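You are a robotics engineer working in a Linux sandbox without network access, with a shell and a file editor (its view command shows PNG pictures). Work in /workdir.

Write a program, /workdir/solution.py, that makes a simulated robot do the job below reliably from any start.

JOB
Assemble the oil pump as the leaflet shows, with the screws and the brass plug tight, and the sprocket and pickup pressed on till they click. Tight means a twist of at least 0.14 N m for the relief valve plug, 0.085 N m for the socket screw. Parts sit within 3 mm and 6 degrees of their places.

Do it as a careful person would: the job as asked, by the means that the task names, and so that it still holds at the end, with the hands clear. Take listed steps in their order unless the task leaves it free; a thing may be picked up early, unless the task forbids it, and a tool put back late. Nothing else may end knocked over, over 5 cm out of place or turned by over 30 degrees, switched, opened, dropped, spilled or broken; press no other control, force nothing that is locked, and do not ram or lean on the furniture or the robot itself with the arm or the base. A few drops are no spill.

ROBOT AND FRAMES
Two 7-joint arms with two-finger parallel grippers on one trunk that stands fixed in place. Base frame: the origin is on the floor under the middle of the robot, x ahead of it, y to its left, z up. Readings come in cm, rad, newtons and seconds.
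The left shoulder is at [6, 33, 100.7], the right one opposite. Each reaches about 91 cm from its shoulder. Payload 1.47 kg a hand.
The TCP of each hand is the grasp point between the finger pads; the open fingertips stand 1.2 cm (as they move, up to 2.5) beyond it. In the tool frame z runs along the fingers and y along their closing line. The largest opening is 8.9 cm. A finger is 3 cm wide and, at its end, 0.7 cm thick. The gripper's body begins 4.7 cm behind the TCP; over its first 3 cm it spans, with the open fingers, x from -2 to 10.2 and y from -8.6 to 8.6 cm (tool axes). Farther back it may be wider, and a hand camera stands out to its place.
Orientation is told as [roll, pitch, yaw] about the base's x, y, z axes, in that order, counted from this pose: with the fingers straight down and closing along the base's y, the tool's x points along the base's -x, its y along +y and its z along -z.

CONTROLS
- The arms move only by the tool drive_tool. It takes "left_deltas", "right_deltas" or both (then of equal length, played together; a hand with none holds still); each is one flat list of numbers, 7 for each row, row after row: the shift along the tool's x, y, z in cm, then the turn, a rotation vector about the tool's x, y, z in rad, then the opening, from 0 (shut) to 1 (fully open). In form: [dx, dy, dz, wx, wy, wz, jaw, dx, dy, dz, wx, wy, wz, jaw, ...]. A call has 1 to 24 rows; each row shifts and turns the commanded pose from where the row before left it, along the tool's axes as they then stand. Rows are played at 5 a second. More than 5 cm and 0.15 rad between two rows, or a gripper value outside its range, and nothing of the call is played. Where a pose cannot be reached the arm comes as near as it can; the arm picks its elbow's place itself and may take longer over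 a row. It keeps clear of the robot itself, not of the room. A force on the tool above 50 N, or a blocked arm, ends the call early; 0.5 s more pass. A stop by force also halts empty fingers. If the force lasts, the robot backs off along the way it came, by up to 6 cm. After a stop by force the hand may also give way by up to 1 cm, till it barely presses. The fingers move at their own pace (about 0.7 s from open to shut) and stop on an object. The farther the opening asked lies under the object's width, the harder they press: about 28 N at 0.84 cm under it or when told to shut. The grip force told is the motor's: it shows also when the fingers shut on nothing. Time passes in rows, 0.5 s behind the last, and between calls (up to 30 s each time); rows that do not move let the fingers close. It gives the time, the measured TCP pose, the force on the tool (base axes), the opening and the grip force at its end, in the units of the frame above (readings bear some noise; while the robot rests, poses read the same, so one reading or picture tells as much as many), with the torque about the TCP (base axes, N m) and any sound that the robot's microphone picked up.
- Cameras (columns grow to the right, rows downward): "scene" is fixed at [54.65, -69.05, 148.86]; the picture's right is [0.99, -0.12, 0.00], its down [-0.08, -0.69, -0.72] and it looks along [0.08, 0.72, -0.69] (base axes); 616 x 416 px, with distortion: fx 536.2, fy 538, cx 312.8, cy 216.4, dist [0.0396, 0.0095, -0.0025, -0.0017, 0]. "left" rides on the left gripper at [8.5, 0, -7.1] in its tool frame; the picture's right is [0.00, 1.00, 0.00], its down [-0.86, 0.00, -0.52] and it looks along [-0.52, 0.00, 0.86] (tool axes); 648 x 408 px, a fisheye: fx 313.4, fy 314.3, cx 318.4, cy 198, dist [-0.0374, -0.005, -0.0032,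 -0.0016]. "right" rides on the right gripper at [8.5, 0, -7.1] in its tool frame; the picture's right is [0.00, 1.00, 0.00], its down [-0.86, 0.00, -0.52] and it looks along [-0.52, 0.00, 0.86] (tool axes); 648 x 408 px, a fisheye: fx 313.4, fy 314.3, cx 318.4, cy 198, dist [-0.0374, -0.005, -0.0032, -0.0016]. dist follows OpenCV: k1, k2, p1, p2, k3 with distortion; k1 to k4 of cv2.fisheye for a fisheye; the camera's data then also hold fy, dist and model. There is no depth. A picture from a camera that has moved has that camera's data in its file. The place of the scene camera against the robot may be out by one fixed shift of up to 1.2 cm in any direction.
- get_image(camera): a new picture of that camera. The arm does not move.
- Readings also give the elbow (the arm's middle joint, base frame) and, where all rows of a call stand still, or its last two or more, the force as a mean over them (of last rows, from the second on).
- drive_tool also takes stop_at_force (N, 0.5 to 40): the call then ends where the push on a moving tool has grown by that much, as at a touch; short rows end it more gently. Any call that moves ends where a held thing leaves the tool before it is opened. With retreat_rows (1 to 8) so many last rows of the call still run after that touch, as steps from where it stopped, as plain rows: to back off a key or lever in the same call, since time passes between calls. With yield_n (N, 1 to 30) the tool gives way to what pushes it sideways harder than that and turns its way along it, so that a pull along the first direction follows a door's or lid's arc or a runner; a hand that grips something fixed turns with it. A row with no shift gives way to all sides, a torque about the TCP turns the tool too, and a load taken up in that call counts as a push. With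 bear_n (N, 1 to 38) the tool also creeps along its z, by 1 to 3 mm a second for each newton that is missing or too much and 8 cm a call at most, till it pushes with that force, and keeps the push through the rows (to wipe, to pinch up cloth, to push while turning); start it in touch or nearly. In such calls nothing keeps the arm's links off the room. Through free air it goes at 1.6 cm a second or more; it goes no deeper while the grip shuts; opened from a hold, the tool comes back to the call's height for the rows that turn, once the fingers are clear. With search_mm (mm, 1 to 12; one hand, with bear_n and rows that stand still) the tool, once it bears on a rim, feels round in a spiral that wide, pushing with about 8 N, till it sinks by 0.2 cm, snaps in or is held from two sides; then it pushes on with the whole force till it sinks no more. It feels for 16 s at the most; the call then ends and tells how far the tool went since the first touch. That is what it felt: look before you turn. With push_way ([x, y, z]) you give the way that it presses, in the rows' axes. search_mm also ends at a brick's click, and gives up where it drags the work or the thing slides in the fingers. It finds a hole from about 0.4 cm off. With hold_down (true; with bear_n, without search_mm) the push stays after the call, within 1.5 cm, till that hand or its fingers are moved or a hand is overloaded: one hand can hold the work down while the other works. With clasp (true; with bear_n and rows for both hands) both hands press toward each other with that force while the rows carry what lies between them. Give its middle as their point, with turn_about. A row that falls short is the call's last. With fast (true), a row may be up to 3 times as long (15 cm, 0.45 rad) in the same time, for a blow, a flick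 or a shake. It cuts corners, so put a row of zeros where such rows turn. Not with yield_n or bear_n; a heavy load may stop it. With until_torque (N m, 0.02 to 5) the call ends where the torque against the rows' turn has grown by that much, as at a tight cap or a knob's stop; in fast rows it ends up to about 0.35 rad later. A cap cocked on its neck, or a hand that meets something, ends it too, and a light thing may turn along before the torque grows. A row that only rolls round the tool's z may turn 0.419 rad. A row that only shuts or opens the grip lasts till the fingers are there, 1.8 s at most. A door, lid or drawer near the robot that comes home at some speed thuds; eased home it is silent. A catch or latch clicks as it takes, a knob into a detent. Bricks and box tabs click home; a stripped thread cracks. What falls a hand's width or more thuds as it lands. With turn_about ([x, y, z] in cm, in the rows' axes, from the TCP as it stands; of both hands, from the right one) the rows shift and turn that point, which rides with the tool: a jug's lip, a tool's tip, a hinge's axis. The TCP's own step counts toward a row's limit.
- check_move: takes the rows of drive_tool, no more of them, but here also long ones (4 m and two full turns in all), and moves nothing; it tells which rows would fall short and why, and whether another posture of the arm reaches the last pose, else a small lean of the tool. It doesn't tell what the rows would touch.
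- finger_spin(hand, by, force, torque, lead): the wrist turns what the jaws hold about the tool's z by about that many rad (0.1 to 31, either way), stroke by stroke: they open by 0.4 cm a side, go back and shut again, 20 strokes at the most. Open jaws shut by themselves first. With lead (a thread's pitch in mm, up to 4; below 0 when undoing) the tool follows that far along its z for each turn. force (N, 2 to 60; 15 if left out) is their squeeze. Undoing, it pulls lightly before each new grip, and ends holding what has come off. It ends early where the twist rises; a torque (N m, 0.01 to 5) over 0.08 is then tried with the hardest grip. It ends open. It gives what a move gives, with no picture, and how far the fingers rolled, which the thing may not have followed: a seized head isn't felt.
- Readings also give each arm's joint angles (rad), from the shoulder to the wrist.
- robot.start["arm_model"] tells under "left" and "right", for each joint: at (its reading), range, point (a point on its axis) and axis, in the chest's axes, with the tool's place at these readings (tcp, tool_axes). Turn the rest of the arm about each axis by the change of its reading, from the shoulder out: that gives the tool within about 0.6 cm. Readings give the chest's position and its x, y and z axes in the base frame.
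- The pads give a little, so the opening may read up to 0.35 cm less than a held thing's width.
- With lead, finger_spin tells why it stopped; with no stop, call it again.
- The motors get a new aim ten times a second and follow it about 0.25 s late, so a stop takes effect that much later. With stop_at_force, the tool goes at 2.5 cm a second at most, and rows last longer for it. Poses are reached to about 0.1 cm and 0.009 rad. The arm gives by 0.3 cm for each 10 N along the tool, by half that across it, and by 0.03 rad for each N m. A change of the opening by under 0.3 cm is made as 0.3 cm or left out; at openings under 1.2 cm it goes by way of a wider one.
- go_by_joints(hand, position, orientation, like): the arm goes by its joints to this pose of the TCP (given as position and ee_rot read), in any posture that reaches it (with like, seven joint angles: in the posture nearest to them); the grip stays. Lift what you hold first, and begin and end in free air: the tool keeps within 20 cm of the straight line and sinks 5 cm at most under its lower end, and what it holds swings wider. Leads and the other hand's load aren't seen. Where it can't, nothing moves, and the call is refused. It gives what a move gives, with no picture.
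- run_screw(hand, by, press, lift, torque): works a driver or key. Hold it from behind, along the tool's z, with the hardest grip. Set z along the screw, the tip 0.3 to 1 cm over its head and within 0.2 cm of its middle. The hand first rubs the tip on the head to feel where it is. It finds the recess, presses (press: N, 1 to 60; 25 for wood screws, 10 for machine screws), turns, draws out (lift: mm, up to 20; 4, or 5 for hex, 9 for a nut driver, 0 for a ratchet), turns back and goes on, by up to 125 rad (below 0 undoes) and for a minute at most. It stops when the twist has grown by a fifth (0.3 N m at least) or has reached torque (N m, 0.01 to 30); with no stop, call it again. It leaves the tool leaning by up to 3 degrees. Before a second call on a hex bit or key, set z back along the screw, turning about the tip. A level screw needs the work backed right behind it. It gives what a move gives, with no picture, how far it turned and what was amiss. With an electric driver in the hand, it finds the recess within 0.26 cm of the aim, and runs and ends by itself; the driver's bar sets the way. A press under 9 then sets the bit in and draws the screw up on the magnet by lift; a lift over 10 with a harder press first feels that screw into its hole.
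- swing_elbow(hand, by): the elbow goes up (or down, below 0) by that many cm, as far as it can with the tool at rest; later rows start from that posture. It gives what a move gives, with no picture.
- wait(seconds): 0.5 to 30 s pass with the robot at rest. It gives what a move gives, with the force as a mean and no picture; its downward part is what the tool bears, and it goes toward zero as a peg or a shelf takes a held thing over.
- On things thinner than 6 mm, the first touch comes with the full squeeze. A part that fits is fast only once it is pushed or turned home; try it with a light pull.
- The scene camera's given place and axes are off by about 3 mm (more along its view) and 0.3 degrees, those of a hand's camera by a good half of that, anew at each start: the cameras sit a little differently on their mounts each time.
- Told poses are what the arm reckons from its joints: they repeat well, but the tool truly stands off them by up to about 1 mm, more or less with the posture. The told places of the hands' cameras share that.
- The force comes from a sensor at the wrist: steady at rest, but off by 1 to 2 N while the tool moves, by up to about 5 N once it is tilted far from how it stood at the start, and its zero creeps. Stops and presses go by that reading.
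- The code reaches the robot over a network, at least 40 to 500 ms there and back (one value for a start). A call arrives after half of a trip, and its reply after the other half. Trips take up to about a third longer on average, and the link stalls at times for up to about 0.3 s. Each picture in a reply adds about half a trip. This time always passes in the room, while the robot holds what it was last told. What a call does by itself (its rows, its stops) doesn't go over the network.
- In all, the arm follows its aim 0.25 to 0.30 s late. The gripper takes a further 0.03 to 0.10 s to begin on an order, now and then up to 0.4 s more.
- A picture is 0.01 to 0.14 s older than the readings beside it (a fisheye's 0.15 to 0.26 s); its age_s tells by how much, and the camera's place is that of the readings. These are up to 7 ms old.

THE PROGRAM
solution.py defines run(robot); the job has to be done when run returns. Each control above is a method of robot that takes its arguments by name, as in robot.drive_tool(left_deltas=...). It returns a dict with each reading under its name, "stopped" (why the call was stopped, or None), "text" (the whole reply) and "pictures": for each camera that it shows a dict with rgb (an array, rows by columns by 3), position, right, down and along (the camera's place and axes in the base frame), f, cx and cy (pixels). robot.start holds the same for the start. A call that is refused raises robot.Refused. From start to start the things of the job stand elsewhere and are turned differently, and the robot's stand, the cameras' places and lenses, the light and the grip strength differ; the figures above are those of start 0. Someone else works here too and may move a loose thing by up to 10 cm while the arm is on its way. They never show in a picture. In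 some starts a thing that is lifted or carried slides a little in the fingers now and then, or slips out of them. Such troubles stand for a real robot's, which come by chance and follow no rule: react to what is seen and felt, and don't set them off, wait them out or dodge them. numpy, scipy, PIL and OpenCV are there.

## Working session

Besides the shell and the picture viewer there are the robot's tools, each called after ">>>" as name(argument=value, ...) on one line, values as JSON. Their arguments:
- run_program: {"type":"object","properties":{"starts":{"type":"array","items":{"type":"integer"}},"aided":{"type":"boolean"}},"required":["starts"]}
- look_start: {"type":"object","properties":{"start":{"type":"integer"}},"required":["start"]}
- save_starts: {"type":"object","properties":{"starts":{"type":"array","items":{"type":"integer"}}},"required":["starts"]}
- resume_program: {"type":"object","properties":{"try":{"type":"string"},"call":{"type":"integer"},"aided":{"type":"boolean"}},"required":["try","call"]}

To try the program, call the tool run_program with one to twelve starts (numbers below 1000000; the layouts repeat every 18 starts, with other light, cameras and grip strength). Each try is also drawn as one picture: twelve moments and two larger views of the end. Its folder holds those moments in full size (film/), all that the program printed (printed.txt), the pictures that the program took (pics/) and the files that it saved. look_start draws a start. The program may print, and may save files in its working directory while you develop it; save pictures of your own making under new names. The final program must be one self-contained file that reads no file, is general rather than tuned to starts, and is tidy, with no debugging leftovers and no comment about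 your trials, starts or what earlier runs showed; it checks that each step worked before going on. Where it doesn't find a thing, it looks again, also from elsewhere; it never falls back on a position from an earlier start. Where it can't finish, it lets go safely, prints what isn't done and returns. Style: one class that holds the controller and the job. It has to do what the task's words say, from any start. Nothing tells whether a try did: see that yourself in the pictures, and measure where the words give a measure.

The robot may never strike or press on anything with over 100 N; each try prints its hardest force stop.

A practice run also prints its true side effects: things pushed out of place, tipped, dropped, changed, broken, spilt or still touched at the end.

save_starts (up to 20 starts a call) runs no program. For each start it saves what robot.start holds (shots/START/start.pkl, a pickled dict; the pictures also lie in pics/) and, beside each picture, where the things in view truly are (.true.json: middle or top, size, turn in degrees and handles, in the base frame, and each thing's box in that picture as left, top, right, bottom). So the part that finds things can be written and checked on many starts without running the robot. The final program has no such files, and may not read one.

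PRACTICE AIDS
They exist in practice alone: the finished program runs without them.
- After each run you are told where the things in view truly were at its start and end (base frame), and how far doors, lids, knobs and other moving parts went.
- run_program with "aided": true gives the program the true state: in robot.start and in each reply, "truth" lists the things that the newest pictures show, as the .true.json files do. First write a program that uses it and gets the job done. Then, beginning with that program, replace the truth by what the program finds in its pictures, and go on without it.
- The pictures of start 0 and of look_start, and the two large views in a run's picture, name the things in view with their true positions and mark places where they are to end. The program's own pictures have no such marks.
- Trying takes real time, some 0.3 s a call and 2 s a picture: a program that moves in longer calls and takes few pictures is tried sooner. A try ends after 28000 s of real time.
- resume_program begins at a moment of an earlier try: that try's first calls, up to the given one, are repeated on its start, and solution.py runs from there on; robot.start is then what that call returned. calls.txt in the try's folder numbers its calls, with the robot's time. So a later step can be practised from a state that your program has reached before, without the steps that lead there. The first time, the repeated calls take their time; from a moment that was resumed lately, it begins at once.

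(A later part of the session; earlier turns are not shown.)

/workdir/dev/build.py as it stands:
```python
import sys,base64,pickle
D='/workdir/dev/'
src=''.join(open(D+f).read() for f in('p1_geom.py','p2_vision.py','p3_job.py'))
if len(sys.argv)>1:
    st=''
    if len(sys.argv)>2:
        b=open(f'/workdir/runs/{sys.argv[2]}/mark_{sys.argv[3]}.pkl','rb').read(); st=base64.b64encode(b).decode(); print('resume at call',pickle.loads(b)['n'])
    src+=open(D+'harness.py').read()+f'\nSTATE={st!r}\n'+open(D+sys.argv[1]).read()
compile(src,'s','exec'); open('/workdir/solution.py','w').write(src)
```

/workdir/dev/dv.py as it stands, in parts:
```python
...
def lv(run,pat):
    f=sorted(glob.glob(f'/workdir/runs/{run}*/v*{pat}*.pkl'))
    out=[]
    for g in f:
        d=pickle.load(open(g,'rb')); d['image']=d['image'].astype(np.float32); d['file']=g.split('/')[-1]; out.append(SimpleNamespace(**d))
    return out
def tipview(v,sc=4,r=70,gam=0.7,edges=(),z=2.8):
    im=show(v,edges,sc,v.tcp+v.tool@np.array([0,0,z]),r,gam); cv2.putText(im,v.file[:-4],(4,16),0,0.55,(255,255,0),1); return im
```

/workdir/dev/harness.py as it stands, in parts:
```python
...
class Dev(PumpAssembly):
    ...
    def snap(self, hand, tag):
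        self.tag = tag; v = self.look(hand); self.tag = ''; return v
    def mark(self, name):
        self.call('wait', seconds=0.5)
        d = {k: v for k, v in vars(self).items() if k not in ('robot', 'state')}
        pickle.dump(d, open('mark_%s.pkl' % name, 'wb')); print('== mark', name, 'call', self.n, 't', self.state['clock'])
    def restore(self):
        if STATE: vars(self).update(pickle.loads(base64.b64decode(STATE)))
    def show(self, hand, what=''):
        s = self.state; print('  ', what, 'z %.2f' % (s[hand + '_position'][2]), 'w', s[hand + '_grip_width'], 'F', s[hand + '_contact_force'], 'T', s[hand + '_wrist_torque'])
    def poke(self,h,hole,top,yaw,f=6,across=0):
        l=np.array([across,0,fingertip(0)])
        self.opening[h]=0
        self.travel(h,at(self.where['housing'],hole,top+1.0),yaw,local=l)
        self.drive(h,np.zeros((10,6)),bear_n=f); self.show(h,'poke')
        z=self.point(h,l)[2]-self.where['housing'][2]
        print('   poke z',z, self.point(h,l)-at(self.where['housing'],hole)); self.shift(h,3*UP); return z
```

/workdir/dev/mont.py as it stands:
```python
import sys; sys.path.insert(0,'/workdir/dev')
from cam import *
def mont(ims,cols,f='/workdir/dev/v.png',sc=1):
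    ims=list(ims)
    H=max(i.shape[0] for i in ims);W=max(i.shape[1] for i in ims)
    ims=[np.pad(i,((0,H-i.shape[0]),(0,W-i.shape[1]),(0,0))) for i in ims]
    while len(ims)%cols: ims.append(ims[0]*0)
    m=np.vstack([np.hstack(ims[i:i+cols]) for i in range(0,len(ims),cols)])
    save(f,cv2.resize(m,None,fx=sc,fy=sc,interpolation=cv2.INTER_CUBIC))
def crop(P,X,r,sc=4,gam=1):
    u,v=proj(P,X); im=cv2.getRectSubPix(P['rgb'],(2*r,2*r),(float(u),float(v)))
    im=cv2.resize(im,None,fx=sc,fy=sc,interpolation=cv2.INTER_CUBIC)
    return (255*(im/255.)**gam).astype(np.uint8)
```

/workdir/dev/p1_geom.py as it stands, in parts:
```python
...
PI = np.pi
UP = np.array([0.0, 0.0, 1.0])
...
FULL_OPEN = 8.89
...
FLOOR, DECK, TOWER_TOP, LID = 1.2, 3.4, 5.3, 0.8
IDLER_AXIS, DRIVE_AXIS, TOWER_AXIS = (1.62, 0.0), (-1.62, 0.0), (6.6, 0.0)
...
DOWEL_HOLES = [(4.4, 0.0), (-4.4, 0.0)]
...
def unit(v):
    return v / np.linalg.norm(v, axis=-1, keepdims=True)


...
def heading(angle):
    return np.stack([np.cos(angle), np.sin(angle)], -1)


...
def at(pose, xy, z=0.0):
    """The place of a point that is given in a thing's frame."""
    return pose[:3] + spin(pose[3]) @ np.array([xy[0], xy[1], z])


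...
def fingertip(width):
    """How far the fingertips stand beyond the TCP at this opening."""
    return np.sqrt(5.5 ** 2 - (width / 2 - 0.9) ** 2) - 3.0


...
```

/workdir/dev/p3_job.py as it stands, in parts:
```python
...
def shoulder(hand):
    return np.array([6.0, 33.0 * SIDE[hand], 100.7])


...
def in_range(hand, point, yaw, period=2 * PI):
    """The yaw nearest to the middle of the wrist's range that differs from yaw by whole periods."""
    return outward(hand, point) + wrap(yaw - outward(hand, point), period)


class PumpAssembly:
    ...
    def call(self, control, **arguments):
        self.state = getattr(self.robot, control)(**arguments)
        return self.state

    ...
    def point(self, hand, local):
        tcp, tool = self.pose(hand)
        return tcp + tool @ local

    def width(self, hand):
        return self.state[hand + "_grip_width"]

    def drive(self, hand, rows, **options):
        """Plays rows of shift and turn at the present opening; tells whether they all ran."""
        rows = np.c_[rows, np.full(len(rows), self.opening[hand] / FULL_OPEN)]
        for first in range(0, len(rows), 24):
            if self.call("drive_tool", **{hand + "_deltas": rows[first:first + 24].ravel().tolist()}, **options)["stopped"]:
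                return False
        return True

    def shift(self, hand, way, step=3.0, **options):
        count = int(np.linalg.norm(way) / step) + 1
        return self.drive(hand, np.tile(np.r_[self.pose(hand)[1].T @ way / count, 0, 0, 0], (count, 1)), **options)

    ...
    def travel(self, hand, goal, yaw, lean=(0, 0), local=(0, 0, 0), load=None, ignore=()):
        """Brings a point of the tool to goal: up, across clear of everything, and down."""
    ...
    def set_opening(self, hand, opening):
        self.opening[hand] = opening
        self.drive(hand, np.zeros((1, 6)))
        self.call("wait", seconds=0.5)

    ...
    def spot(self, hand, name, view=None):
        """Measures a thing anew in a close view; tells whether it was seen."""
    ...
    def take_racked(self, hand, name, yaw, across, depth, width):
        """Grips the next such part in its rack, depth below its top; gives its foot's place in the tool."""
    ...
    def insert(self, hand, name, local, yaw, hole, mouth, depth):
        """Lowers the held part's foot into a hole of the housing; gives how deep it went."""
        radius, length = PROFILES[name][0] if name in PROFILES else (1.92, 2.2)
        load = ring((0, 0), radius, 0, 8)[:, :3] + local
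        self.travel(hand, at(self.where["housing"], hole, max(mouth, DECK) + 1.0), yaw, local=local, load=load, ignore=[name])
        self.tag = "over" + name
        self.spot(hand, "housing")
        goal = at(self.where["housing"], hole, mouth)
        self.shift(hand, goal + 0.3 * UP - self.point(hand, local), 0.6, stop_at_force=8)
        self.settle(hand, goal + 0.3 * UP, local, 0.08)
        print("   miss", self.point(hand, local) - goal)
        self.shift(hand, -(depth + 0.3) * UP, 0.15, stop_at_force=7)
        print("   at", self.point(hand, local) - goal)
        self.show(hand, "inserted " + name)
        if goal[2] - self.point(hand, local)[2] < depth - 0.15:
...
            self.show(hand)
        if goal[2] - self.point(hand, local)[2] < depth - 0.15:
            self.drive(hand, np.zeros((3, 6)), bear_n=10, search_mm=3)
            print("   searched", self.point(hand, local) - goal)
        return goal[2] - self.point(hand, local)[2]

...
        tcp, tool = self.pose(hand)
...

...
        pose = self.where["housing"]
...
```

>>> resume_program(try="013_start4", call=293)

```text
start 4: the program ran to its end; ended at 571 s after 41 calls; force stops 0; side effects: none; picture: runs/014_start4/film.png
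truly, at the start (base frame, cm): pump housing middle [74.3, -2.7, 76.7], turned -114.0 degrees; dowel pin middle [59.0, 23.0, 75.9], turned -90.0 degrees; dowel pin middle [59.0, 19.0, 75.9], turned -90.0 degrees; idler spindle middle [59.0, 14.5, 76.2], turned -90.0 degrees; idler gear middle [64.7, 5.0, 75.1], turned -96.0 degrees; drive gear middle [64.0, 14.5, 78.2], turned -90.0 degrees; relief plunger middle [64.0, 22.9, 75.6], turned -84.0 degrees; relief spring middle [64.0, 19.0, 75.8], turned -90.0 degrees; pump cover middle [77.3, 24.7, 75.3], turned -75.0 degrees; socket screw middle [58.9, -18.1, 75.8], turned -90.0 degrees; socket screw middle [58.9, -21.7, 75.8], turned -90.0 degrees; socket screw middle [58.9, -25.3, 75.8], turned -90.0 degrees; socket screw middle [58.9, -28.9, 75.8], turned -90.0 degrees; relief valve plug middle [63.9, -18.7, 75.8], turned -90.0 degrees; drive sprocket middle [64.3, -3.2, 74.8], turned -121.0 degrees; oil pickup middle [63.9, -23.9, 77.9], turned -90.0 degrees
truly, at the end (base frame, cm): pump housing middle [61.1, -2.1, 76.7], turned -101.0 degrees; dowel pin middle [62.2, 3.5, 77.9], turned -100.0 degrees; dowel pin middle [60.7, -5.3, 78.2], turned -102.0 degrees; idler spindle middle [61.1, -2.4, 75.8], turned -100.0 degrees; idler gear middle [61.1, -2.4, 76.3], turned 116.0 degrees; drive gear middle [61.7, 0.8, 77.9], turned -83.0 degrees; relief spring middle [60.2, -7.3, 77.4], turned -100.0 degrees; pump cover middle [77.3, 24.7, 75.3], turned -75.0 degrees; socket screw middle [58.9, -18.1, 75.8], turned -90.0 degrees; socket screw middle [58.9, -21.7, 75.8], turned -90.0 degrees; socket screw middle [58.9, -25.3, 75.8], turned -90.0 degrees; socket screw middle [58.9, -28.9, 75.8], turned -90.0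 degrees; relief valve plug middle [60.1, -7.3, 79.7], turned -153.0 degrees; drive sprocket middle [62.5, -12.4, 74.8], turned -121.0 degrees; oil pickup middle [63.9, -23.9, 77.9], turned -90.0 degrees; t-handle hex key middle [75.6, -26.4, 79.7], turned -90.0 degrees
   poke z 81.84 w 0.0 F [-1.2, 1.1, 4.9] T [-0.04, -0.11, 0.02]
   poke z 5.350429303407481 [ 0.141 -0.033  5.35 ]
   poke z 81.74 w 0.0 F [-7.0, 3.9, 21.2] T [-0.08, 0.07, -0.05]
   poke z 5.261481325964894 [ 0.256 -0.282  5.261]
== mark preplug call 301 t 434.7
spot screw rack 1.0 [ 61.486 -23.404  74.006  -0.002] 0.61
   gripped plug[ 0.057 -0.     3.464] z 78.21 w 2.39 F [-0.2, 0.1, 0.0] T [-0.03, -0.04, 0.01]
spot housing 1.0 [59.874 -0.802 73.954  4.706] 0.73
   miss [-0.01   0.012  0.262]
   at [-0.007  0.032 -0.048]
   inserted plug z 82.67 w 2.39 F [-3.0, -1.5, 4.9] T [0.0, 0.09, 0.02]
   [320 472s] drive_tool  {'the right tool went since the first touch': [0.25, 0.26, -0.03]}
   searched [ 0.25   0.298 -0.078]
   borne [ 0.283  0.272 -0.078]
    z 82.64 w 2.39 F [-5.6, 1.9, 10.7] T [-0.09, -0.05, 0.01]
    z 82.64 w 2.39 F [-2.6, 3.5, 6.0] T [-0.16, -0.01, -0.02]
== mark plugin call 325 t 477.5
   [326 505s] finger_spin  {'fingers rolled': 6.301, 'strokes': 4}
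ft_mean force: [-0.44, 0.16, 0.19]
left_wrist_torque: [-0.02, -0.06, 0.02]
left_grip_width: 0.0
left_gripper_force: 20.5
left_joint angles: [0.56, -0.175, -0.463, 2.227, -0.091, 1.068, 0.145]
left_elbow: [6.8, 35.2, 130.42]
right_position: [60.09, -7.27, 82.38]
right_ee_rot: [-0.002, 0.0, 3.127]
right_contact_force: [0.1, 0.3, 0.1]
right_mean force: [0.05, 0.29, 0.15]
right_wrist_torque: [-0.04, 0.01, 0.0]
right_grip_width: 3.59
right_gripper_force: 0.1
right_joint angles: [0.515, 0.588, -0.086, 1.653, 0.063, 0.902, 0.419]
right_elbow: [24.19, -23.21, 122.19]
chest position: [-0.01, 0.01, 100.71]
chest axes: [[1.0, 0.0, 0.0], [0.0, 1.0, 0.0], [0.0, 0.0, 1.0]]
fingers rolled: 6.301
strokes: 4 [-0.002, 0.0, 3.127]
    z 82.38 w 3.59 F [0.1, 0.3, 0.1] T [-0.04, 0.01, 0.0]
   [329 534s] finger_spin  {'fingers rolled': 6.301, 'strokes': 4}
 [-0.007, 0.002, 3.106]
    z 82.22 w 3.59 F [-0.3, -0.1, 0.0] T [0.02, -0.05, 0.0]
   [332 570s] finger_spin the twist at the wrist rose to the torque asked for {'fingers rolled': 6.144, 'strokes': 5}
 [-0.014, 0.005, 3.102]
    z 82.08 w 3.59 F [0.0, -0.3, 0.2] T [0.05, -0.01, 0.01]
```

```bash
cd /workdir/dev && cut -c1-320 ../runs/014_start4/printed.txt | head -28; cat > t.py <<'E'
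from dv import *
vs=[v for v in lv('014','')]
mont([tipview(v,2,100) for v in vs],4)
E
python3 t.py
```

```text
   poke z 81.84 w 0.0 F [-1.2, 1.1, 4.9] T [-0.04, -0.11, 0.02]
   poke z 5.350429303407481 [ 0.141 -0.033  5.35 ]
   poke z 81.74 w 0.0 F [-7.0, 3.9, 21.2] T [-0.08, 0.07, -0.05]
   poke z 5.261481325964894 [ 0.256 -0.282  5.261]
== mark preplug call 301 t 434.7
spot screw rack 1.0 [ 61.486 -23.404  74.006  -0.002] 0.61
   gripped plug[ 0.057 -0.     3.464] z 78.21 w 2.39 F [-0.2, 0.1, 0.0] T [-0.03, -0.04, 0.01]
spot housing 1.0 [59.874 -0.802 73.954  4.706] 0.73
   miss [-0.01   0.012  0.262]
   at [-0.007  0.032 -0.048]
   inserted plug z 82.67 w 2.39 F [-3.0, -1.5, 4.9] T [0.0, 0.09, 0.02]
   [320 472s] drive_tool  {'the right tool went since the first touch': [0.25, 0.26, -0.03]}
   searched [ 0.25   0.298 -0.078]
   borne [ 0.283  0.272 -0.078]
    z 82.64 w 2.39 F [-5.6, 1.9, 10.7] T [-0.09, -0.05, 0.01]
    z 82.64 w 2.39 F [-2.6, 3.5, 6.0] T [-0.16, -0.01, -0.02]
== mark plugin call 325 t 477.5
   [326 505s] finger_spin  {'fingers rolled': 6.301, 'strokes': 4}
ft_mean force: [-0.44, 0.16, 0.19]
left_wrist_torque: [-0.02, -0.06, 0.02]
left_grip_width: 0.0
left_gripper_force: 20.5
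left_joint angles: [0.56, -0.175, -0.463, 2.227, -0.091, 1.068, 0.145]
left_elbow: [6.8, 35.2, 130.42]
right_position: [60.09, -7.27, 82.38]
right_ee_rot: [-0.002, 0.0, 3.127]
right_contact_force: [0.1, 0.3, 0.1]
right_mean force: [0.05, 0.29, 0.15]
```

View /workdir/dev/v.png

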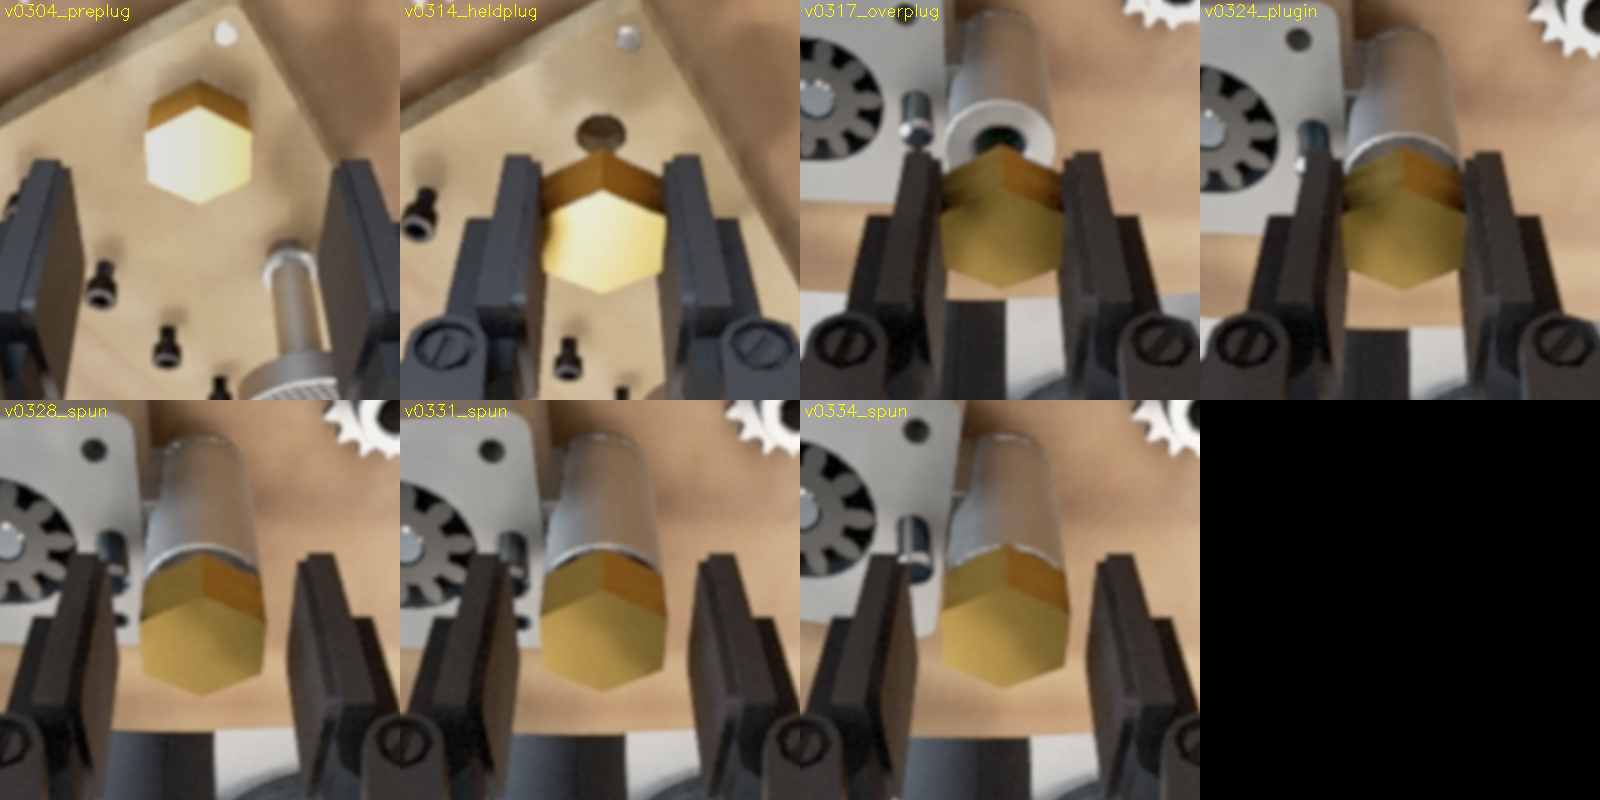

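```bash
cd /workdir/dev && python3 - <<'E'
s=open('p3_job.py').read()
old=s[s.index("        if goal[2] - self.point(hand, local)[2] < 0.25:"):]
new='''        if goal[2] - self.point(hand, local)[2] < depth - 0.15:
            self.wiggle(hand, local)
            print("   wiggled", self.point(hand, local) - goal)
            self.show(hand)
        if goal[2] - self.point(hand, local)[2] < depth - 0.15:
            self.drive(hand, np.zeros((3, 6)), bear_n=10, search_mm=3)
            print("   searched", self.point(hand, local) - goal)
        return goal[2] - self.point(hand, local)[2]

    def wiggle(self, hand, local, radius=0.12, twist=0.0, push=6):
        """Pushes the held part down while its foot circles, and turns to and fro by twist."""
        tcp, tool = self.pose(hand)
        inward = unit((shoulder(hand) - tcp) * [1, 1, 0]) @ tool
        phase = np.arange(15) * PI / 3
        path = np.zeros((15, 6))
        path[1:-1, :2] = radius * heading(phase[1:-1]) * np.repeat([0.6, 1.0], [6, 7])[:, None]
        path[1:, :2] += 0.01 * push * inward[:2]
        path[:, 5] = twist * np.sin(np.linspace(0, 2 * PI, 15))
        self.drive(hand, np.vstack([np.diff(path, axis=0), np.zeros((2, 6))]), bear_n=push, turn_about=list(local))

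    def hold_housing(self):
        """Grips the housing's end from the side with the left hand, low enough for the right to work above."""
        pose = self.where["housing"]
        yaw, lean = in_range("left", pose, pose[3] + PI), 0.96 * heading(pose[3])
        local, grip = np.array([0, 0, fingertip(6.8)]), at(pose, (-3.3, 0), 1.9)
        self.opening["left"] = FULL_OPEN
        self.travel("left", grip + 4.5 * UP - 1.5 * np.append(heading(pose[3]), 0), yaw, lean, local)
        self.spot("left", "housing")
        self.shift("left", at(self.where["housing"], (-3.3, 0), 1.9) - self.point("left", local), 0.5, stop_at_force=8)
        self.set_opening("left", 0)
        self.show("left", "holding")
'''
s=s.replace(old,new)
open('p3_job.py','w').write(s)
E
cat > e3.py <<'E'
def run(robot):
    j=Dev(robot)
    j.restore()
    h='left'
    def Y(): return in_range(h,j.where['housing'],j.where['housing'][3])
    def rel(name,w):
        j.shift(h,0.2*UP); j.set_opening(h,w); j.show(h,'released'); j.shift(h,3.5*UP); j.fitted.append(name)
    l=j.take_racked(h,'dowel',1.5*PI,-0.85,0.9,0.8)
    j.insert(h,'dowel',l,Y(),DOWEL_HOLES[0],DECK,0.75); rel('dowel',1.4)
    l=j.take_racked(h,'dowel',1.5*PI,0.6,0.9,0.8)
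    j.insert(h,'dowel',l,Y(),DOWEL_HOLES[1],DECK,0.75); rel('dowel',1.4); j.mark('dowels')
    l=j.take_racked(h,'plunger',1.5*PI,0,0.7,1.2)
    j.insert(h,'plunger',l,Y(),TOWER_AXIS,TOWER_TOP,0.95); rel('plunger',1.9); j.mark('plunger')
    l=j.take_racked(h,'spring',1.5*PI,0,0.9,1.2)
    j.insert(h,'spring',l,Y(),TOWER_AXIS,TOWER_TOP,1.1); rel('spring',1.9); j.mark('spring')
    j.hold_housing(); j.mark('held')
    h='right'
    l=j.take_racked(h,'plug',np.radians(-120),0,1.1,2.4)
    j.insert(h,'plug',l,np.radians(-180),TOWER_AXIS,TOWER_TOP,0.1); j.snap(h,'plugin'); j.mark('plugin')
    r=j.call('finger_spin',hand=h,by=25,force=15,torque=0.06,lead=2.0); j.show(h); j.snap(h,'spun'); j.mark('snug')
    j.set_opening(h,0)
    for k in range(22):
        j.drive(h,np.array([[0,0,0,0,0,0.06],[0]*6,[0]*6])); print(k,j.state['right_ee_rot'][2],j.state['right_wrist_torque'][2],j.state['left_wrist_torque'][2],j.width(h),j.state['right_contact_force'])
        if abs(j.state['right_wrist_torque'][2])>1.5: break
E
python3 build.py e3.py 013_start4 drive
```

```text
resume at call 186
```

>>> resume_program(try="013_start4", call=186)

```text
start 4: the program ran to its end; ended at 572 s after 154 calls; force stops 0; side effects: op case is still touched; op plug is still touched; picture: runs/015_start4/film.png
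truly, at the start (base frame, cm): pump housing middle [74.3, -2.7, 76.7], turned -114.0 degrees; dowel pin middle [59.0, 23.0, 75.9], turned -90.0 degrees; dowel pin middle [59.0, 19.0, 75.9], turned -90.0 degrees; idler spindle middle [59.0, 14.5, 76.2], turned -90.0 degrees; idler gear middle [64.7, 5.0, 75.1], turned -96.0 degrees; drive gear middle [64.0, 14.5, 78.2], turned -90.0 degrees; relief plunger middle [64.0, 22.9, 75.6], turned -84.0 degrees; relief spring middle [64.0, 19.0, 75.8], turned -90.0 degrees; pump cover middle [77.3, 24.7, 75.3], turned -75.0 degrees; socket screw middle [58.9, -18.1, 75.8], turned -90.0 degrees; socket screw middle [58.9, -21.7, 75.8], turned -90.0 degrees; socket screw middle [58.9, -25.3, 75.8], turned -90.0 degrees; socket screw middle [58.9, -28.9, 75.8], turned -90.0 degrees; relief valve plug middle [63.9, -18.7, 75.8], turned -90.0 degrees; drive sprocket middle [64.3, -3.2, 74.8], turned -121.0 degrees; oil pickup middle [63.9, -23.9, 77.9], turned -90.0 degrees
truly, at the end (base frame, cm): pump housing middle [60.2, -2.2, 76.7], turned -91.0 degrees; dowel pin middle [60.3, 3.5, 78.0], turned -88.0 degrees; dowel pin middle [60.1, -5.3, 77.9], turned -83.0 degrees; idler spindle middle [60.2, -2.5, 75.8], turned -90.0 degrees; idler gear middle [60.2, -2.5, 76.3], turned 126.0 degrees; drive gear middle [60.3, 0.7, 77.9], turned -74.0 degrees; pump cover middle [77.3, 24.7, 75.3], turned -75.0 degrees; socket screw middle [58.9, -18.1, 75.8], turned -90.0 degrees; socket screw middle [58.9, -21.7, 75.8], turned -90.0 degrees; socket screw middle [58.9, -25.3, 75.8], turned -90.0 degrees; socket screw middle [58.9, -28.9, 75.8], turned -90.0 degrees; relief valve plug middle [60.0, -7.5, 79.7], turned -150.0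 degrees; drive sprocket middle [62.5, -12.4, 74.8], turned -121.0 degrees; oil pickup middle [63.9, -23.9, 77.9], turned -90.0 degrees; t-handle hex key middle [75.6, -26.4, 79.7], turned -90.0 degrees; pump leaflet middle [101.6, 4.1, 87.3], turned -100.0 degrees
]
   inserted plunger z 82.93 w 1.2 F [-0.8, 0.4, 0.4] T [0.0, -0.07, 0.02]
   wiggled [-0.04   0.014 -1.062]
    z 81.87 w 1.2 F [-3.4, 2.1, 6.2] T [0.05, 0.02, 0.02]
   released z 81.88 w 1.89 F [-0.4, 0.7, 3.2] T [-0.01, -0.09, 0.01]
== mark plunger call 259 t 397.0
spot pin rack 1.0 [61.476 18.862 74.114  0.006] 0.83
   gripped spring[ 0.023 -0.     3.856] z 78.70 w 1.15 F [-1.0, 0.4, 2.1] T [-0.03, -0.12, 0.02]
spot housing 1.0 [60.123 -0.645 74.039  4.698] 0.86
   miss [0.022 0.039 0.275]
   [277 419s] drive_tool stopped in row 7 (left hand): touch 
   at [0.044 0.109 0.045]
   inserted spring z 83.24 w 1.15 F [-0.6, 0.2, -0.1] T [-0.01, -0.09, 0.02]
   wiggled [ 0.022  0.075 -1.335]
    z 81.86 w 1.15 F [-2.5, 3.6, 6.1] T [0.0, 0.01, 0.01]
   released z 81.88 w 1.91 F [-0.7, 0.2, 0.1] T [-0.05, -0.08, 0.02]
== mark spring call 283 t 427.9
spot housing 1.0 [60.216 -0.763 74.053  4.694] 0.86
   holding z 77.02 w 6.8 F [0.2, -1.9, 1.1] T [0.04, -0.27, 0.23]
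== mark held call 291 t 442.4
spot screw rack 1.0 [ 61.479 -23.418  73.982  -0.003] 0.56
   gripped plug[-0.008  0.     3.458] z 78.17 w 2.39 F [0.2, 0.2, 0.2] T [-0.03, -0.03, 0.0]
spot housing 1.0 [60.194 -0.754 73.924  4.69 ] 0.69
   miss [ 0.034 -0.038  0.348]
   at [-0.023 -0.024 -0.102]
   inserted plug z 82.58 w 2.39 F [-0.6, 0.0, -0.3] T [0.08, 0.01, 0.02]
== mark plugin call 312 t 465.1
   [313 541s] finger_spin the twist at the wrist rose to the torque asked for {'fingers rolled': 17.645, 'strokes': 8}
    z 81.94 w 3.59 F [-0.2, 0.1, 0.1] T [0.0, -0.04, 0.0]
== mark snug call 316 t 543.0
0 1.319 0.11 0.05 2.39 [-0.9, -0.4, 0.4]
1 1.257 0.17 0.02 2.39 [0.0, -0.3, 0.1]
2 1.203 0.17 0.01 2.39 [-0.7, -0.5, 0.8]
3 1.141 0.21 -0.06 2.39 [-0.3, -0.1, 0.1]
4 1.082 0.19 -0.04 2.39 [-0.8, -0.6, 0.7]
5 1.028 0.32 -0.1 2.39 [-0.3, -0.4, 0.2]
6 0.979 0.59 -0.4 2.44 [-2.9, 1.3, 0.9]
7 0.909 0.55 -0.42 2.52 [-2.4, -0.2, 0.0]
8 0.852 0.46 -0.34 2.6 [-2.0, -0.5, 0.4]
9 0.789 0.44 -0.18 2.65 [-1.3, 0.3, 0.3]
10 0.728 0.48 -0.26 2.69 [-2.5, 0.8, 0.1]
11 0.665 0.37 -0.36 2.73 [-0.7, 0.4, 0.2]
12 0.607 0.4 -0.11 2.73 [-0.6, -0.2, 0.2]
13 0.546 0.24 -0.29 2.75 [-0.6, 0.0, 0.3]
14 0.485 0.28 -0.22 2.75 [0.0, -0.1, 0.4]
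15 0.421 0.19 -0.18 2.75 [-0.8, -0.5, 0.5]
16 0.363 0.2 -0.15 2.73 [0.3, -0.4, 0.0]
17 0.304 0.12 -0.17 2.69 [-0.4, -0.4, 0.6]
18 0.237 0.08 -0.1 2.65 [0.2, -0.6, 0.2]
19 0.178 0.06 -0.04 2.6 [-0.8, -1.2, -1.3]
20 0.117 -0.02 0.03 2.52 [-0.3, -0.5, 0.0]
21 0.056 -0.12 0.18 2.48 [-0.4, -1.0, 0.1]
```

```bash
cd /workdir/dev && cut -c1-220 ../runs/015_start4/printed.txt | head -58
```

```text
spot pin rack 1.0 [61.488 18.657 74.132  0.007] 0.89
   gripped dowel[-0.914  0.     3.957] z 78.83 w 0.8 F [0.2, 0.0, 0.1] T [-0.02, -0.14, 0.01]
spot housing 1.0 [59.951 -0.714 74.057  4.719] 0.92
   miss [-0.05  -0.01   0.286]
   [204 296s] drive_tool stopped in row 8 (left hand): touch 
   at [ 0.05  -0.048 -0.132]
   inserted dowel z 81.28 w 0.8 F [0.6, -0.5, -0.5] T [-0.05, -0.08, 0.01]
   wiggled [ 0.072 -0.06  -0.259]
    z 81.15 w 0.8 F [-1.8, 0.9, 6.7] T [-0.08, 0.03, -0.01]
   [206 316s] drive_tool  {'the left tool went since the first touch': [-0.02, 0.24, -0.56]}
   searched [ 0.106  0.149 -0.819]
   released z 80.59 w 1.41 F [-0.4, -0.1, 0.1] T [0.03, -0.05, 0.01]
spot pin rack 1.0 [61.509 18.674 74.112  0.005] 0.89
   gripped dowel[0.545 0.    3.918] z 78.75 w 0.8 F [1.3, -0.2, 0.8] T [0.01, -0.16, 0.0]
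spot housing 1.0 [60.043 -0.533 74.09   4.726] 0.76
   miss [-0.018  0.048  0.302]
   [228 342s] drive_tool stopped in row 7 (left hand): touch 
   at [ 0.022  0.011 -0.099]
   inserted dowel z 81.31 w 0.8 F [0.0, 0.1, 0.5] T [-0.02, -0.05, 0.0]
   wiggled [ 0.046  0.011 -0.109]
    z 81.30 w 0.8 F [-2.1, 0.0, 6.1] T [0.06, -0.07, 0.02]
   [230 363s] drive_tool  {'the left tool went since the first touch': [0.34, -0.04, -0.62]}
   searched [ 0.409 -0.012 -0.725]
   released z 80.69 w 1.36 F [-0.6, -0.1, 0.2] T [0.02, -0.09, 0.02]
== mark dowels call 235 t 367.9
spot pin rack 1.0 [61.51  18.658 74.1    0.006] 0.85
   gripped plunger[0.062 0.    3.59 ] z 78.41 w 1.24 F [0.6, 0.2, 0.5] T [0.0, -0.15, 0.02]
spot housing 1.0 [60.174 -0.593 74.042  4.699] 0.87
   miss [-0.05  -0.006  0.318]
   [253 388s] drive_tool stopped in row 7 (left hand): touch 
   at [ 0.03  -0.056 -0.002]
   inserted plunger z 82.93 w 1.2 F [-0.8, 0.4, 0.4] T [0.0, -0.07, 0.02]
   wiggled [-0.04   0.014 -1.062]
    z 81.87 w 1.2 F [-3.4, 2.1, 6.2] T [0.05, 0.02, 0.02]
   released z 81.88 w 1.89 F [-0.4, 0.7, 3.2] T [-0.01, -0.09, 0.01]
== mark plunger call 259 t 397.0
spot pin rack 1.0 [61.476 18.862 74.114  0.006] 0.83
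   gripped spring[ 0.023 -0.     3.856] z 78.70 w 1.15 F [-1.0, 0.4, 2.1] T [-0.03, -0.12, 0.02]
spot housing 1.0 [60.123 -0.645 74.039  4.698] 0.86
   miss [0.022 0.039 0.275]
   [277 419s] drive_tool stopped in row 7 (left hand): touch 
   at [0.044 0.109 0.045]
   inserted spring z 83.24 w 1.15 F [-0.6, 0.2, -0.1] T [-0.01, -0.09, 0.02]
   wiggled [ 0.022  0.075 -1.335]
    z 81.86 w 1.15 F [-2.5, 3.6, 6.1] T [0.0, 0.01, 0.01]
   released z 81.88 w 1.91 F [-0.7, 0.2, 0.1] T [-0.05, -0.08, 0.02]
== mark spring call 283 t 427.9
spot housing 1.0 [60.216 -0.763 74.053  4.694] 0.86
   holding z 77.02 w 6.8 F [0.2, -1.9, 1.1] T [0.04, -0.27, 0.23]
== mark held call 291 t 442.4
spot screw rack 1.0 [ 61.479 -23.418  73.982  -0.003] 0.56
   gripped plug[-0.008  0.     3.458] z 78.17 w 2.39 F [0.2, 0.2, 0.2] T [-0.03, -0.03, 0.0]
spot housing 1.0 [60.194 -0.754 73.924  4.69 ] 0.69
   miss [ 0.034 -0.038  0.348]
   at [-0.023 -0.024 -0.102]
   inserted plug z 82.58 w 2.39 F [-0.6, 0.0, -0.3] T [0.08, 0.01, 0.02]
== mark plugin call 312 t 465.1
   [313 541s] finger_spin the twist at the wrist rose to the torque asked for {'fingers rolled': 17.645, 'strokes': 8}
```

```bash
cd /workdir/dev && cat > e2.py <<'E'
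def run(robot):
    j=Dev(robot)
    j.restore()
    h='left'
    def Y(): return in_range(h,j.where['housing'],j.where['housing'][3])
    for k,ac in enumerate((-0.85,0.6)):
        l=j.take_racked(h,'dowel',1.5*PI,ac,0.9,0.8)
        j.travel(h,at(j.where['housing'],DOWEL_HOLES[k],DECK+1),Y(),local=l,load=l[None],ignore=['dowel'])
        j.spot(h,'housing'); goal=at(j.where['housing'],DOWEL_HOLES[k],DECK)
        j.shift(h,goal+0.15*UP-j.point(h,l),0.6); j.call('wait',seconds=0.5); F0=np.array(j.state[h+'_mean force'])
        for i in range(16):
            F=np.array(j.state[h+'_mean force'])-F0
            print(i,j.point(h,l)-goal,F,j.state[h+'_wrist_torque'],j.state[h+'_ee_rot'])
            if F[2]>(34 if k==0 else 9): break
            w=np.r_[F[:2]*0.02,-0.2]
            j.drive(h,np.array([np.r_[j.pose(h)[1].T@w,0,0,0],[0]*6,[0]*6]))
        j.shift(h,UP*F[2]*0.03); j.show(h); j.snap(h,'in')
        j.set_opening(h,1.4); j.shift(h,3.5*UP); j.fitted.append('dowel')
        for f in (4,15,25,35): j.poke(h,DOWEL_HOLES[k],5.6,Y(),f,(-1.1,0.5)[k])
E
python3 build.py e2.py 013_start4 drive
```

```text
resume at call 186
```

>>> resume_program(try="013_start4", call=186)

```text
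start 4: the program ran to its end; ended at 388 s after 93 calls; force stops 0; side effects: none; picture: runs/016_start4/film.png
truly, at the start (base frame, cm): pump housing middle [74.3, -2.7, 76.7], turned -114.0 degrees; dowel pin middle [59.0, 23.0, 75.9], turned -90.0 degrees; dowel pin middle [59.0, 19.0, 75.9], turned -90.0 degrees; idler spindle middle [59.0, 14.5, 76.2], turned -90.0 degrees; idler gear middle [64.7, 5.0, 75.1], turned -96.0 degrees; drive gear middle [64.0, 14.5, 78.2], turned -90.0 degrees; relief plunger middle [64.0, 22.9, 75.6], turned -84.0 degrees; relief spring middle [64.0, 19.0, 75.8], turned -90.0 degrees; pump cover middle [77.3, 24.7, 75.3], turned -75.0 degrees; socket screw middle [58.9, -18.1, 75.8], turned -90.0 degrees; socket screw middle [58.9, -21.7, 75.8], turned -90.0 degrees; socket screw middle [58.9, -25.3, 75.8], turned -90.0 degrees; socket screw middle [58.9, -28.9, 75.8], turned -90.0 degrees; relief valve plug middle [63.9, -18.7, 75.8], turned -90.0 degrees; drive sprocket middle [64.3, -3.2, 74.8], turned -121.0 degrees; oil pickup middle [63.9, -23.9, 77.9], turned -90.0 degrees
truly, at the end (base frame, cm): pump housing middle [60.4, -2.6, 76.7], turned -90.0 degrees; dowel pin middle [60.4, 3.2, 78.1], turned -90.0 degrees; dowel pin middle [60.4, -5.6, 77.8], turned -89.0 degrees; idler spindle middle [60.5, -2.8, 75.8], turned -89.0 degrees; idler gear middle [60.5, -2.8, 76.3], turned 127.0 degrees; drive gear middle [60.4, 0.4, 77.9], turned -72.0 degrees; relief plunger middle [64.0, 22.9, 75.6], turned -84.0 degrees; relief spring middle [64.0, 19.0, 75.8], turned -90.0 degrees; pump cover middle [77.3, 24.7, 75.3], turned -75.0 degrees; socket screw middle [58.9, -18.1, 75.8], turned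 -90.0 degrees; socket screw middle [58.9, -21.7, 75.8], turned -90.0 degrees; socket screw middle [58.9, -25.3, 75.8], turned -90.0 degrees; socket screw middle [58.9, -28.9, 75.8], turned -90.0 degrees; relief valve plug middle [63.9, -18.7, 75.8], turned -90.0 degrees; drive sprocket middle [62.5, -12.4, 74.8], turned -121.0 degrees; oil pickup middle [63.9, -23.9, 77.9], turned -90.0 degrees
.012, -0.007, -1.559]
8 [ 0.056 -0.042 -0.056] [-4.26  2.6  16.75] [-0.09, 0.08, -0.03] [0.012, -0.009, -1.559]
9 [-0.006  0.006 -0.678] [-0.39  0.57 13.1 ] [-0.09, -0.09, 0.02] [0.016, -0.007, -1.557]
10 [ 0.004  0.006 -0.678] [-1.04  1.07 13.45] [-0.06, -0.04, 0.01] [0.016, -0.007, -1.557]
11 [ 0.016  0.    -0.684] [-0.98  0.83 15.33] [-0.08, -0.01, 0.01] [0.017, -0.011, -1.559]
12 [ 0.036  0.    -0.704] [-2.48  1.75 18.29] [-0.08, 0.01, -0.01] [0.017, -0.011, -1.559]
13 [ 0.063 -0.031 -0.781] [-1.57  0.58 19.01] [-0.13, 0.02, -0.01] [0.021, -0.014, -1.558]
14 [ 0.053 -0.061 -1.001] [-1.75  0.35 18.96] [-0.13, -0.04, 0.0] [0.021, -0.014, -1.558]
15 [ 0.053 -0.079 -1.099] [-1.06 -0.08 19.35] [-0.14, -0.02, 0.0] [0.021, -0.016, -1.558]
    z 80.06 w 0.8 F [4.8, -3.0, 10.3] T [-0.15, -0.19, 0.03]
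   poke z 81.47 w 0.0 F [-2.2, 1.3, 5.2] T [-0.03, -0.03, -0.01]
   poke z 4.977155530112768 [0.048 0.058 4.977]
   poke z 81.42 w 0.0 F [-3.9, 2.6, 15.1] T [-0.08, 0.06, -0.03]
   poke z 4.940466934059231 [ 0.152 -0.171  4.94 ]
   poke z 81.39 w 0.0 F [-7.1, 4.2, 25.3] T [-0.08, 0.2, -0.05]
   poke z 4.91743021600054 [ 0.368 -0.295  4.917]
   poke z 81.33 w 0.0 F [-11.6, 7.8, 35.7] T [-0.24, 0.19, -0.12]
   poke z 4.863216689112136 [ 0.452 -0.268  4.863]
spot pin rack 1.0 [61.513 18.666 74.095  0.005] 0.88
   gripped dowel[ 0.605 -0.     3.996] z 78.82 w 0.8 F [-0.2, 0.0, 0.5] T [-0.01, -0.08, 0.0]
spot housing 1.0 [60.219 -0.945 74.091  4.739] 0.74
0 [0.028 0.066 0.111] [0. 0. 0.] [0.03, -0.07, 0.01] [0.002, -0.004, -1.562]
1 [0.028 0.076 0.011] [ 0.09 -0.06 -0.09] [0.04, -0.07, 0.01] [0.002, -0.004, -1.562]
2 [ 0.048  0.046 -0.089] [-0.98 -0.01  2.34] [0.04, -0.04, 0.02] [0.002, -0.004, -1.562]
3 [ 0.068  0.026 -0.109] [-2.08  0.64  5.3 ] [0.07, -0.02, 0.02] [0.002, -0.004, -1.562]
4 [ 0.06   0.03  -0.109] [-1.46  0.86  7.37] [0.12, 0.0, 0.02] [0.005, -0.003, -1.562]
5 [ 0.06   0.02  -0.119] [-2.92  1.58 10.45] [0.16, 0.03, 0.03] [0.005, -0.003, -1.562]
    z 81.37 w 0.8 F [-1.1, 0.5, 6.0] T [0.08, -0.04, 0.02]
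   poke z 82.04 w 0.0 F [-0.3, 0.3, 4.2] T [0.02, -0.04, 0.02]
   poke z 5.52430350707543 [ 0.079 -0.089  5.524]
   poke z 81.71 w 0.0 F [-3.4, 0.8, 14.6] T [0.08, -0.03, 0.04]
   poke z 5.193353237724054 [ 0.261 -0.153  5.193]
   poke z 81.69 w 0.0 F [-11.0, 4.2, 25.4] T [0.26, 0.13, 0.06]
   poke z 5.1708544608100055 [ 0.123 -0.176  5.171]
   poke z 81.67 w 0.0 F [-11.4, 5.3, 34.7] T [0.33, 0.15, 0.05]
   poke z 5.153531535086785 [ 0.397 -0.213  5.154]
```

```bash
cd /workdir/dev && cut -c1-220 ../runs/016_start4/printed.txt | head -32
```

```text
spot pin rack 1.0 [61.482 18.659 74.114  0.006] 0.88
   gripped dowel[-0.911  0.     3.92 ] z 78.75 w 0.8 F [-0.1, 0.0, 0.8] T [0.01, -0.05, 0.01]
spot housing 1.0 [59.963 -0.753 74.065  4.719] 0.93
0 [ 0.05  -0.02   0.193] [0. 0. 0.] [-0.02, -0.07, 0.01] [0.003, 0.002, -1.559]
1 [ 0.04  -0.02  -0.017] [-0.54  0.06  0.56] [-0.02, -0.03, 0.0] [0.003, 0.002, -1.559]
2 [ 0.03  -0.04  -0.037] [-1.75  0.53  3.09] [-0.03, 0.0, 0.0] [0.003, 0.002, -1.559]
3 [ 0.04  -0.04  -0.047] [-2.23  1.16  4.92] [-0.02, 0.01, -0.01] [0.003, 0.002, -1.559]
4 [ 0.047 -0.035 -0.043] [-2.27  0.77  7.12] [-0.04, 0.01, -0.01] [0.007, -0.002, -1.558]
5 [ 0.057 -0.035 -0.053] [-3.54  1.61  9.98] [-0.05, 0.04, -0.02] [0.007, -0.002, -1.558]
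6 [ 0.058 -0.037 -0.05 ] [-2.97  1.98 11.9 ] [-0.07, 0.06, -0.02] [0.01, -0.005, -1.559]
7 [ 0.056 -0.034 -0.058] [-2.89  1.69 13.77] [-0.1, 0.05, -0.02] [0.012, -0.007, -1.559]
8 [ 0.056 -0.042 -0.056] [-4.26  2.6  16.75] [-0.09, 0.08, -0.03] [0.012, -0.009, -1.559]
9 [-0.006  0.006 -0.678] [-0.39  0.57 13.1 ] [-0.09, -0.09, 0.02] [0.016, -0.007, -1.557]
10 [ 0.004  0.006 -0.678] [-1.04  1.07 13.45] [-0.06, -0.04, 0.01] [0.016, -0.007, -1.557]
11 [ 0.016  0.    -0.684] [-0.98  0.83 15.33] [-0.08, -0.01, 0.01] [0.017, -0.011, -1.559]
12 [ 0.036  0.    -0.704] [-2.48  1.75 18.29] [-0.08, 0.01, -0.01] [0.017, -0.011, -1.559]
13 [ 0.063 -0.031 -0.781] [-1.57  0.58 19.01] [-0.13, 0.02, -0.01] [0.021, -0.014, -1.558]
14 [ 0.053 -0.061 -1.001] [-1.75  0.35 18.96] [-0.13, -0.04, 0.0] [0.021, -0.014, -1.558]
15 [ 0.053 -0.079 -1.099] [-1.06 -0.08 19.35] [-0.14, -0.02, 0.0] [0.021, -0.016, -1.558]
    z 80.06 w 0.8 F [4.8, -3.0, 10.3] T [-0.15, -0.19, 0.03]
   poke z 81.47 w 0.0 F [-2.2, 1.3, 5.2] T [-0.03, -0.03, -0.01]
   poke z 4.977155530112768 [0.048 0.058 4.977]
   poke z 81.42 w 0.0 F [-3.9, 2.6, 15.1] T [-0.08, 0.06, -0.03]
   poke z 4.940466934059231 [ 0.152 -0.171  4.94 ]
   poke z 81.39 w 0.0 F [-7.1, 4.2, 25.3] T [-0.08, 0.2, -0.05]
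   poke z 4.91743021600054 [ 0.368 -0.295  4.917]
   poke z 81.33 w 0.0 F [-11.6, 7.8, 35.7] T [-0.24, 0.19, -0.12]
   poke z 4.863216689112136 [ 0.452 -0.268  4.863]
spot pin rack 1.0 [61.513 18.666 74.095  0.005] 0.88
   gripped dowel[ 0.605 -0.     3.996] z 78.82 w 0.8 F [-0.2, 0.0, 0.5] T [-0.01, -0.08, 0.0]
spot housing 1.0 [60.219 -0.945 74.091  4.739] 0.74
0 [0.028 0.066 0.111] [0. 0. 0.] [0.03, -0.07, 0.01] [0.002, -0.004, -1.562]
```

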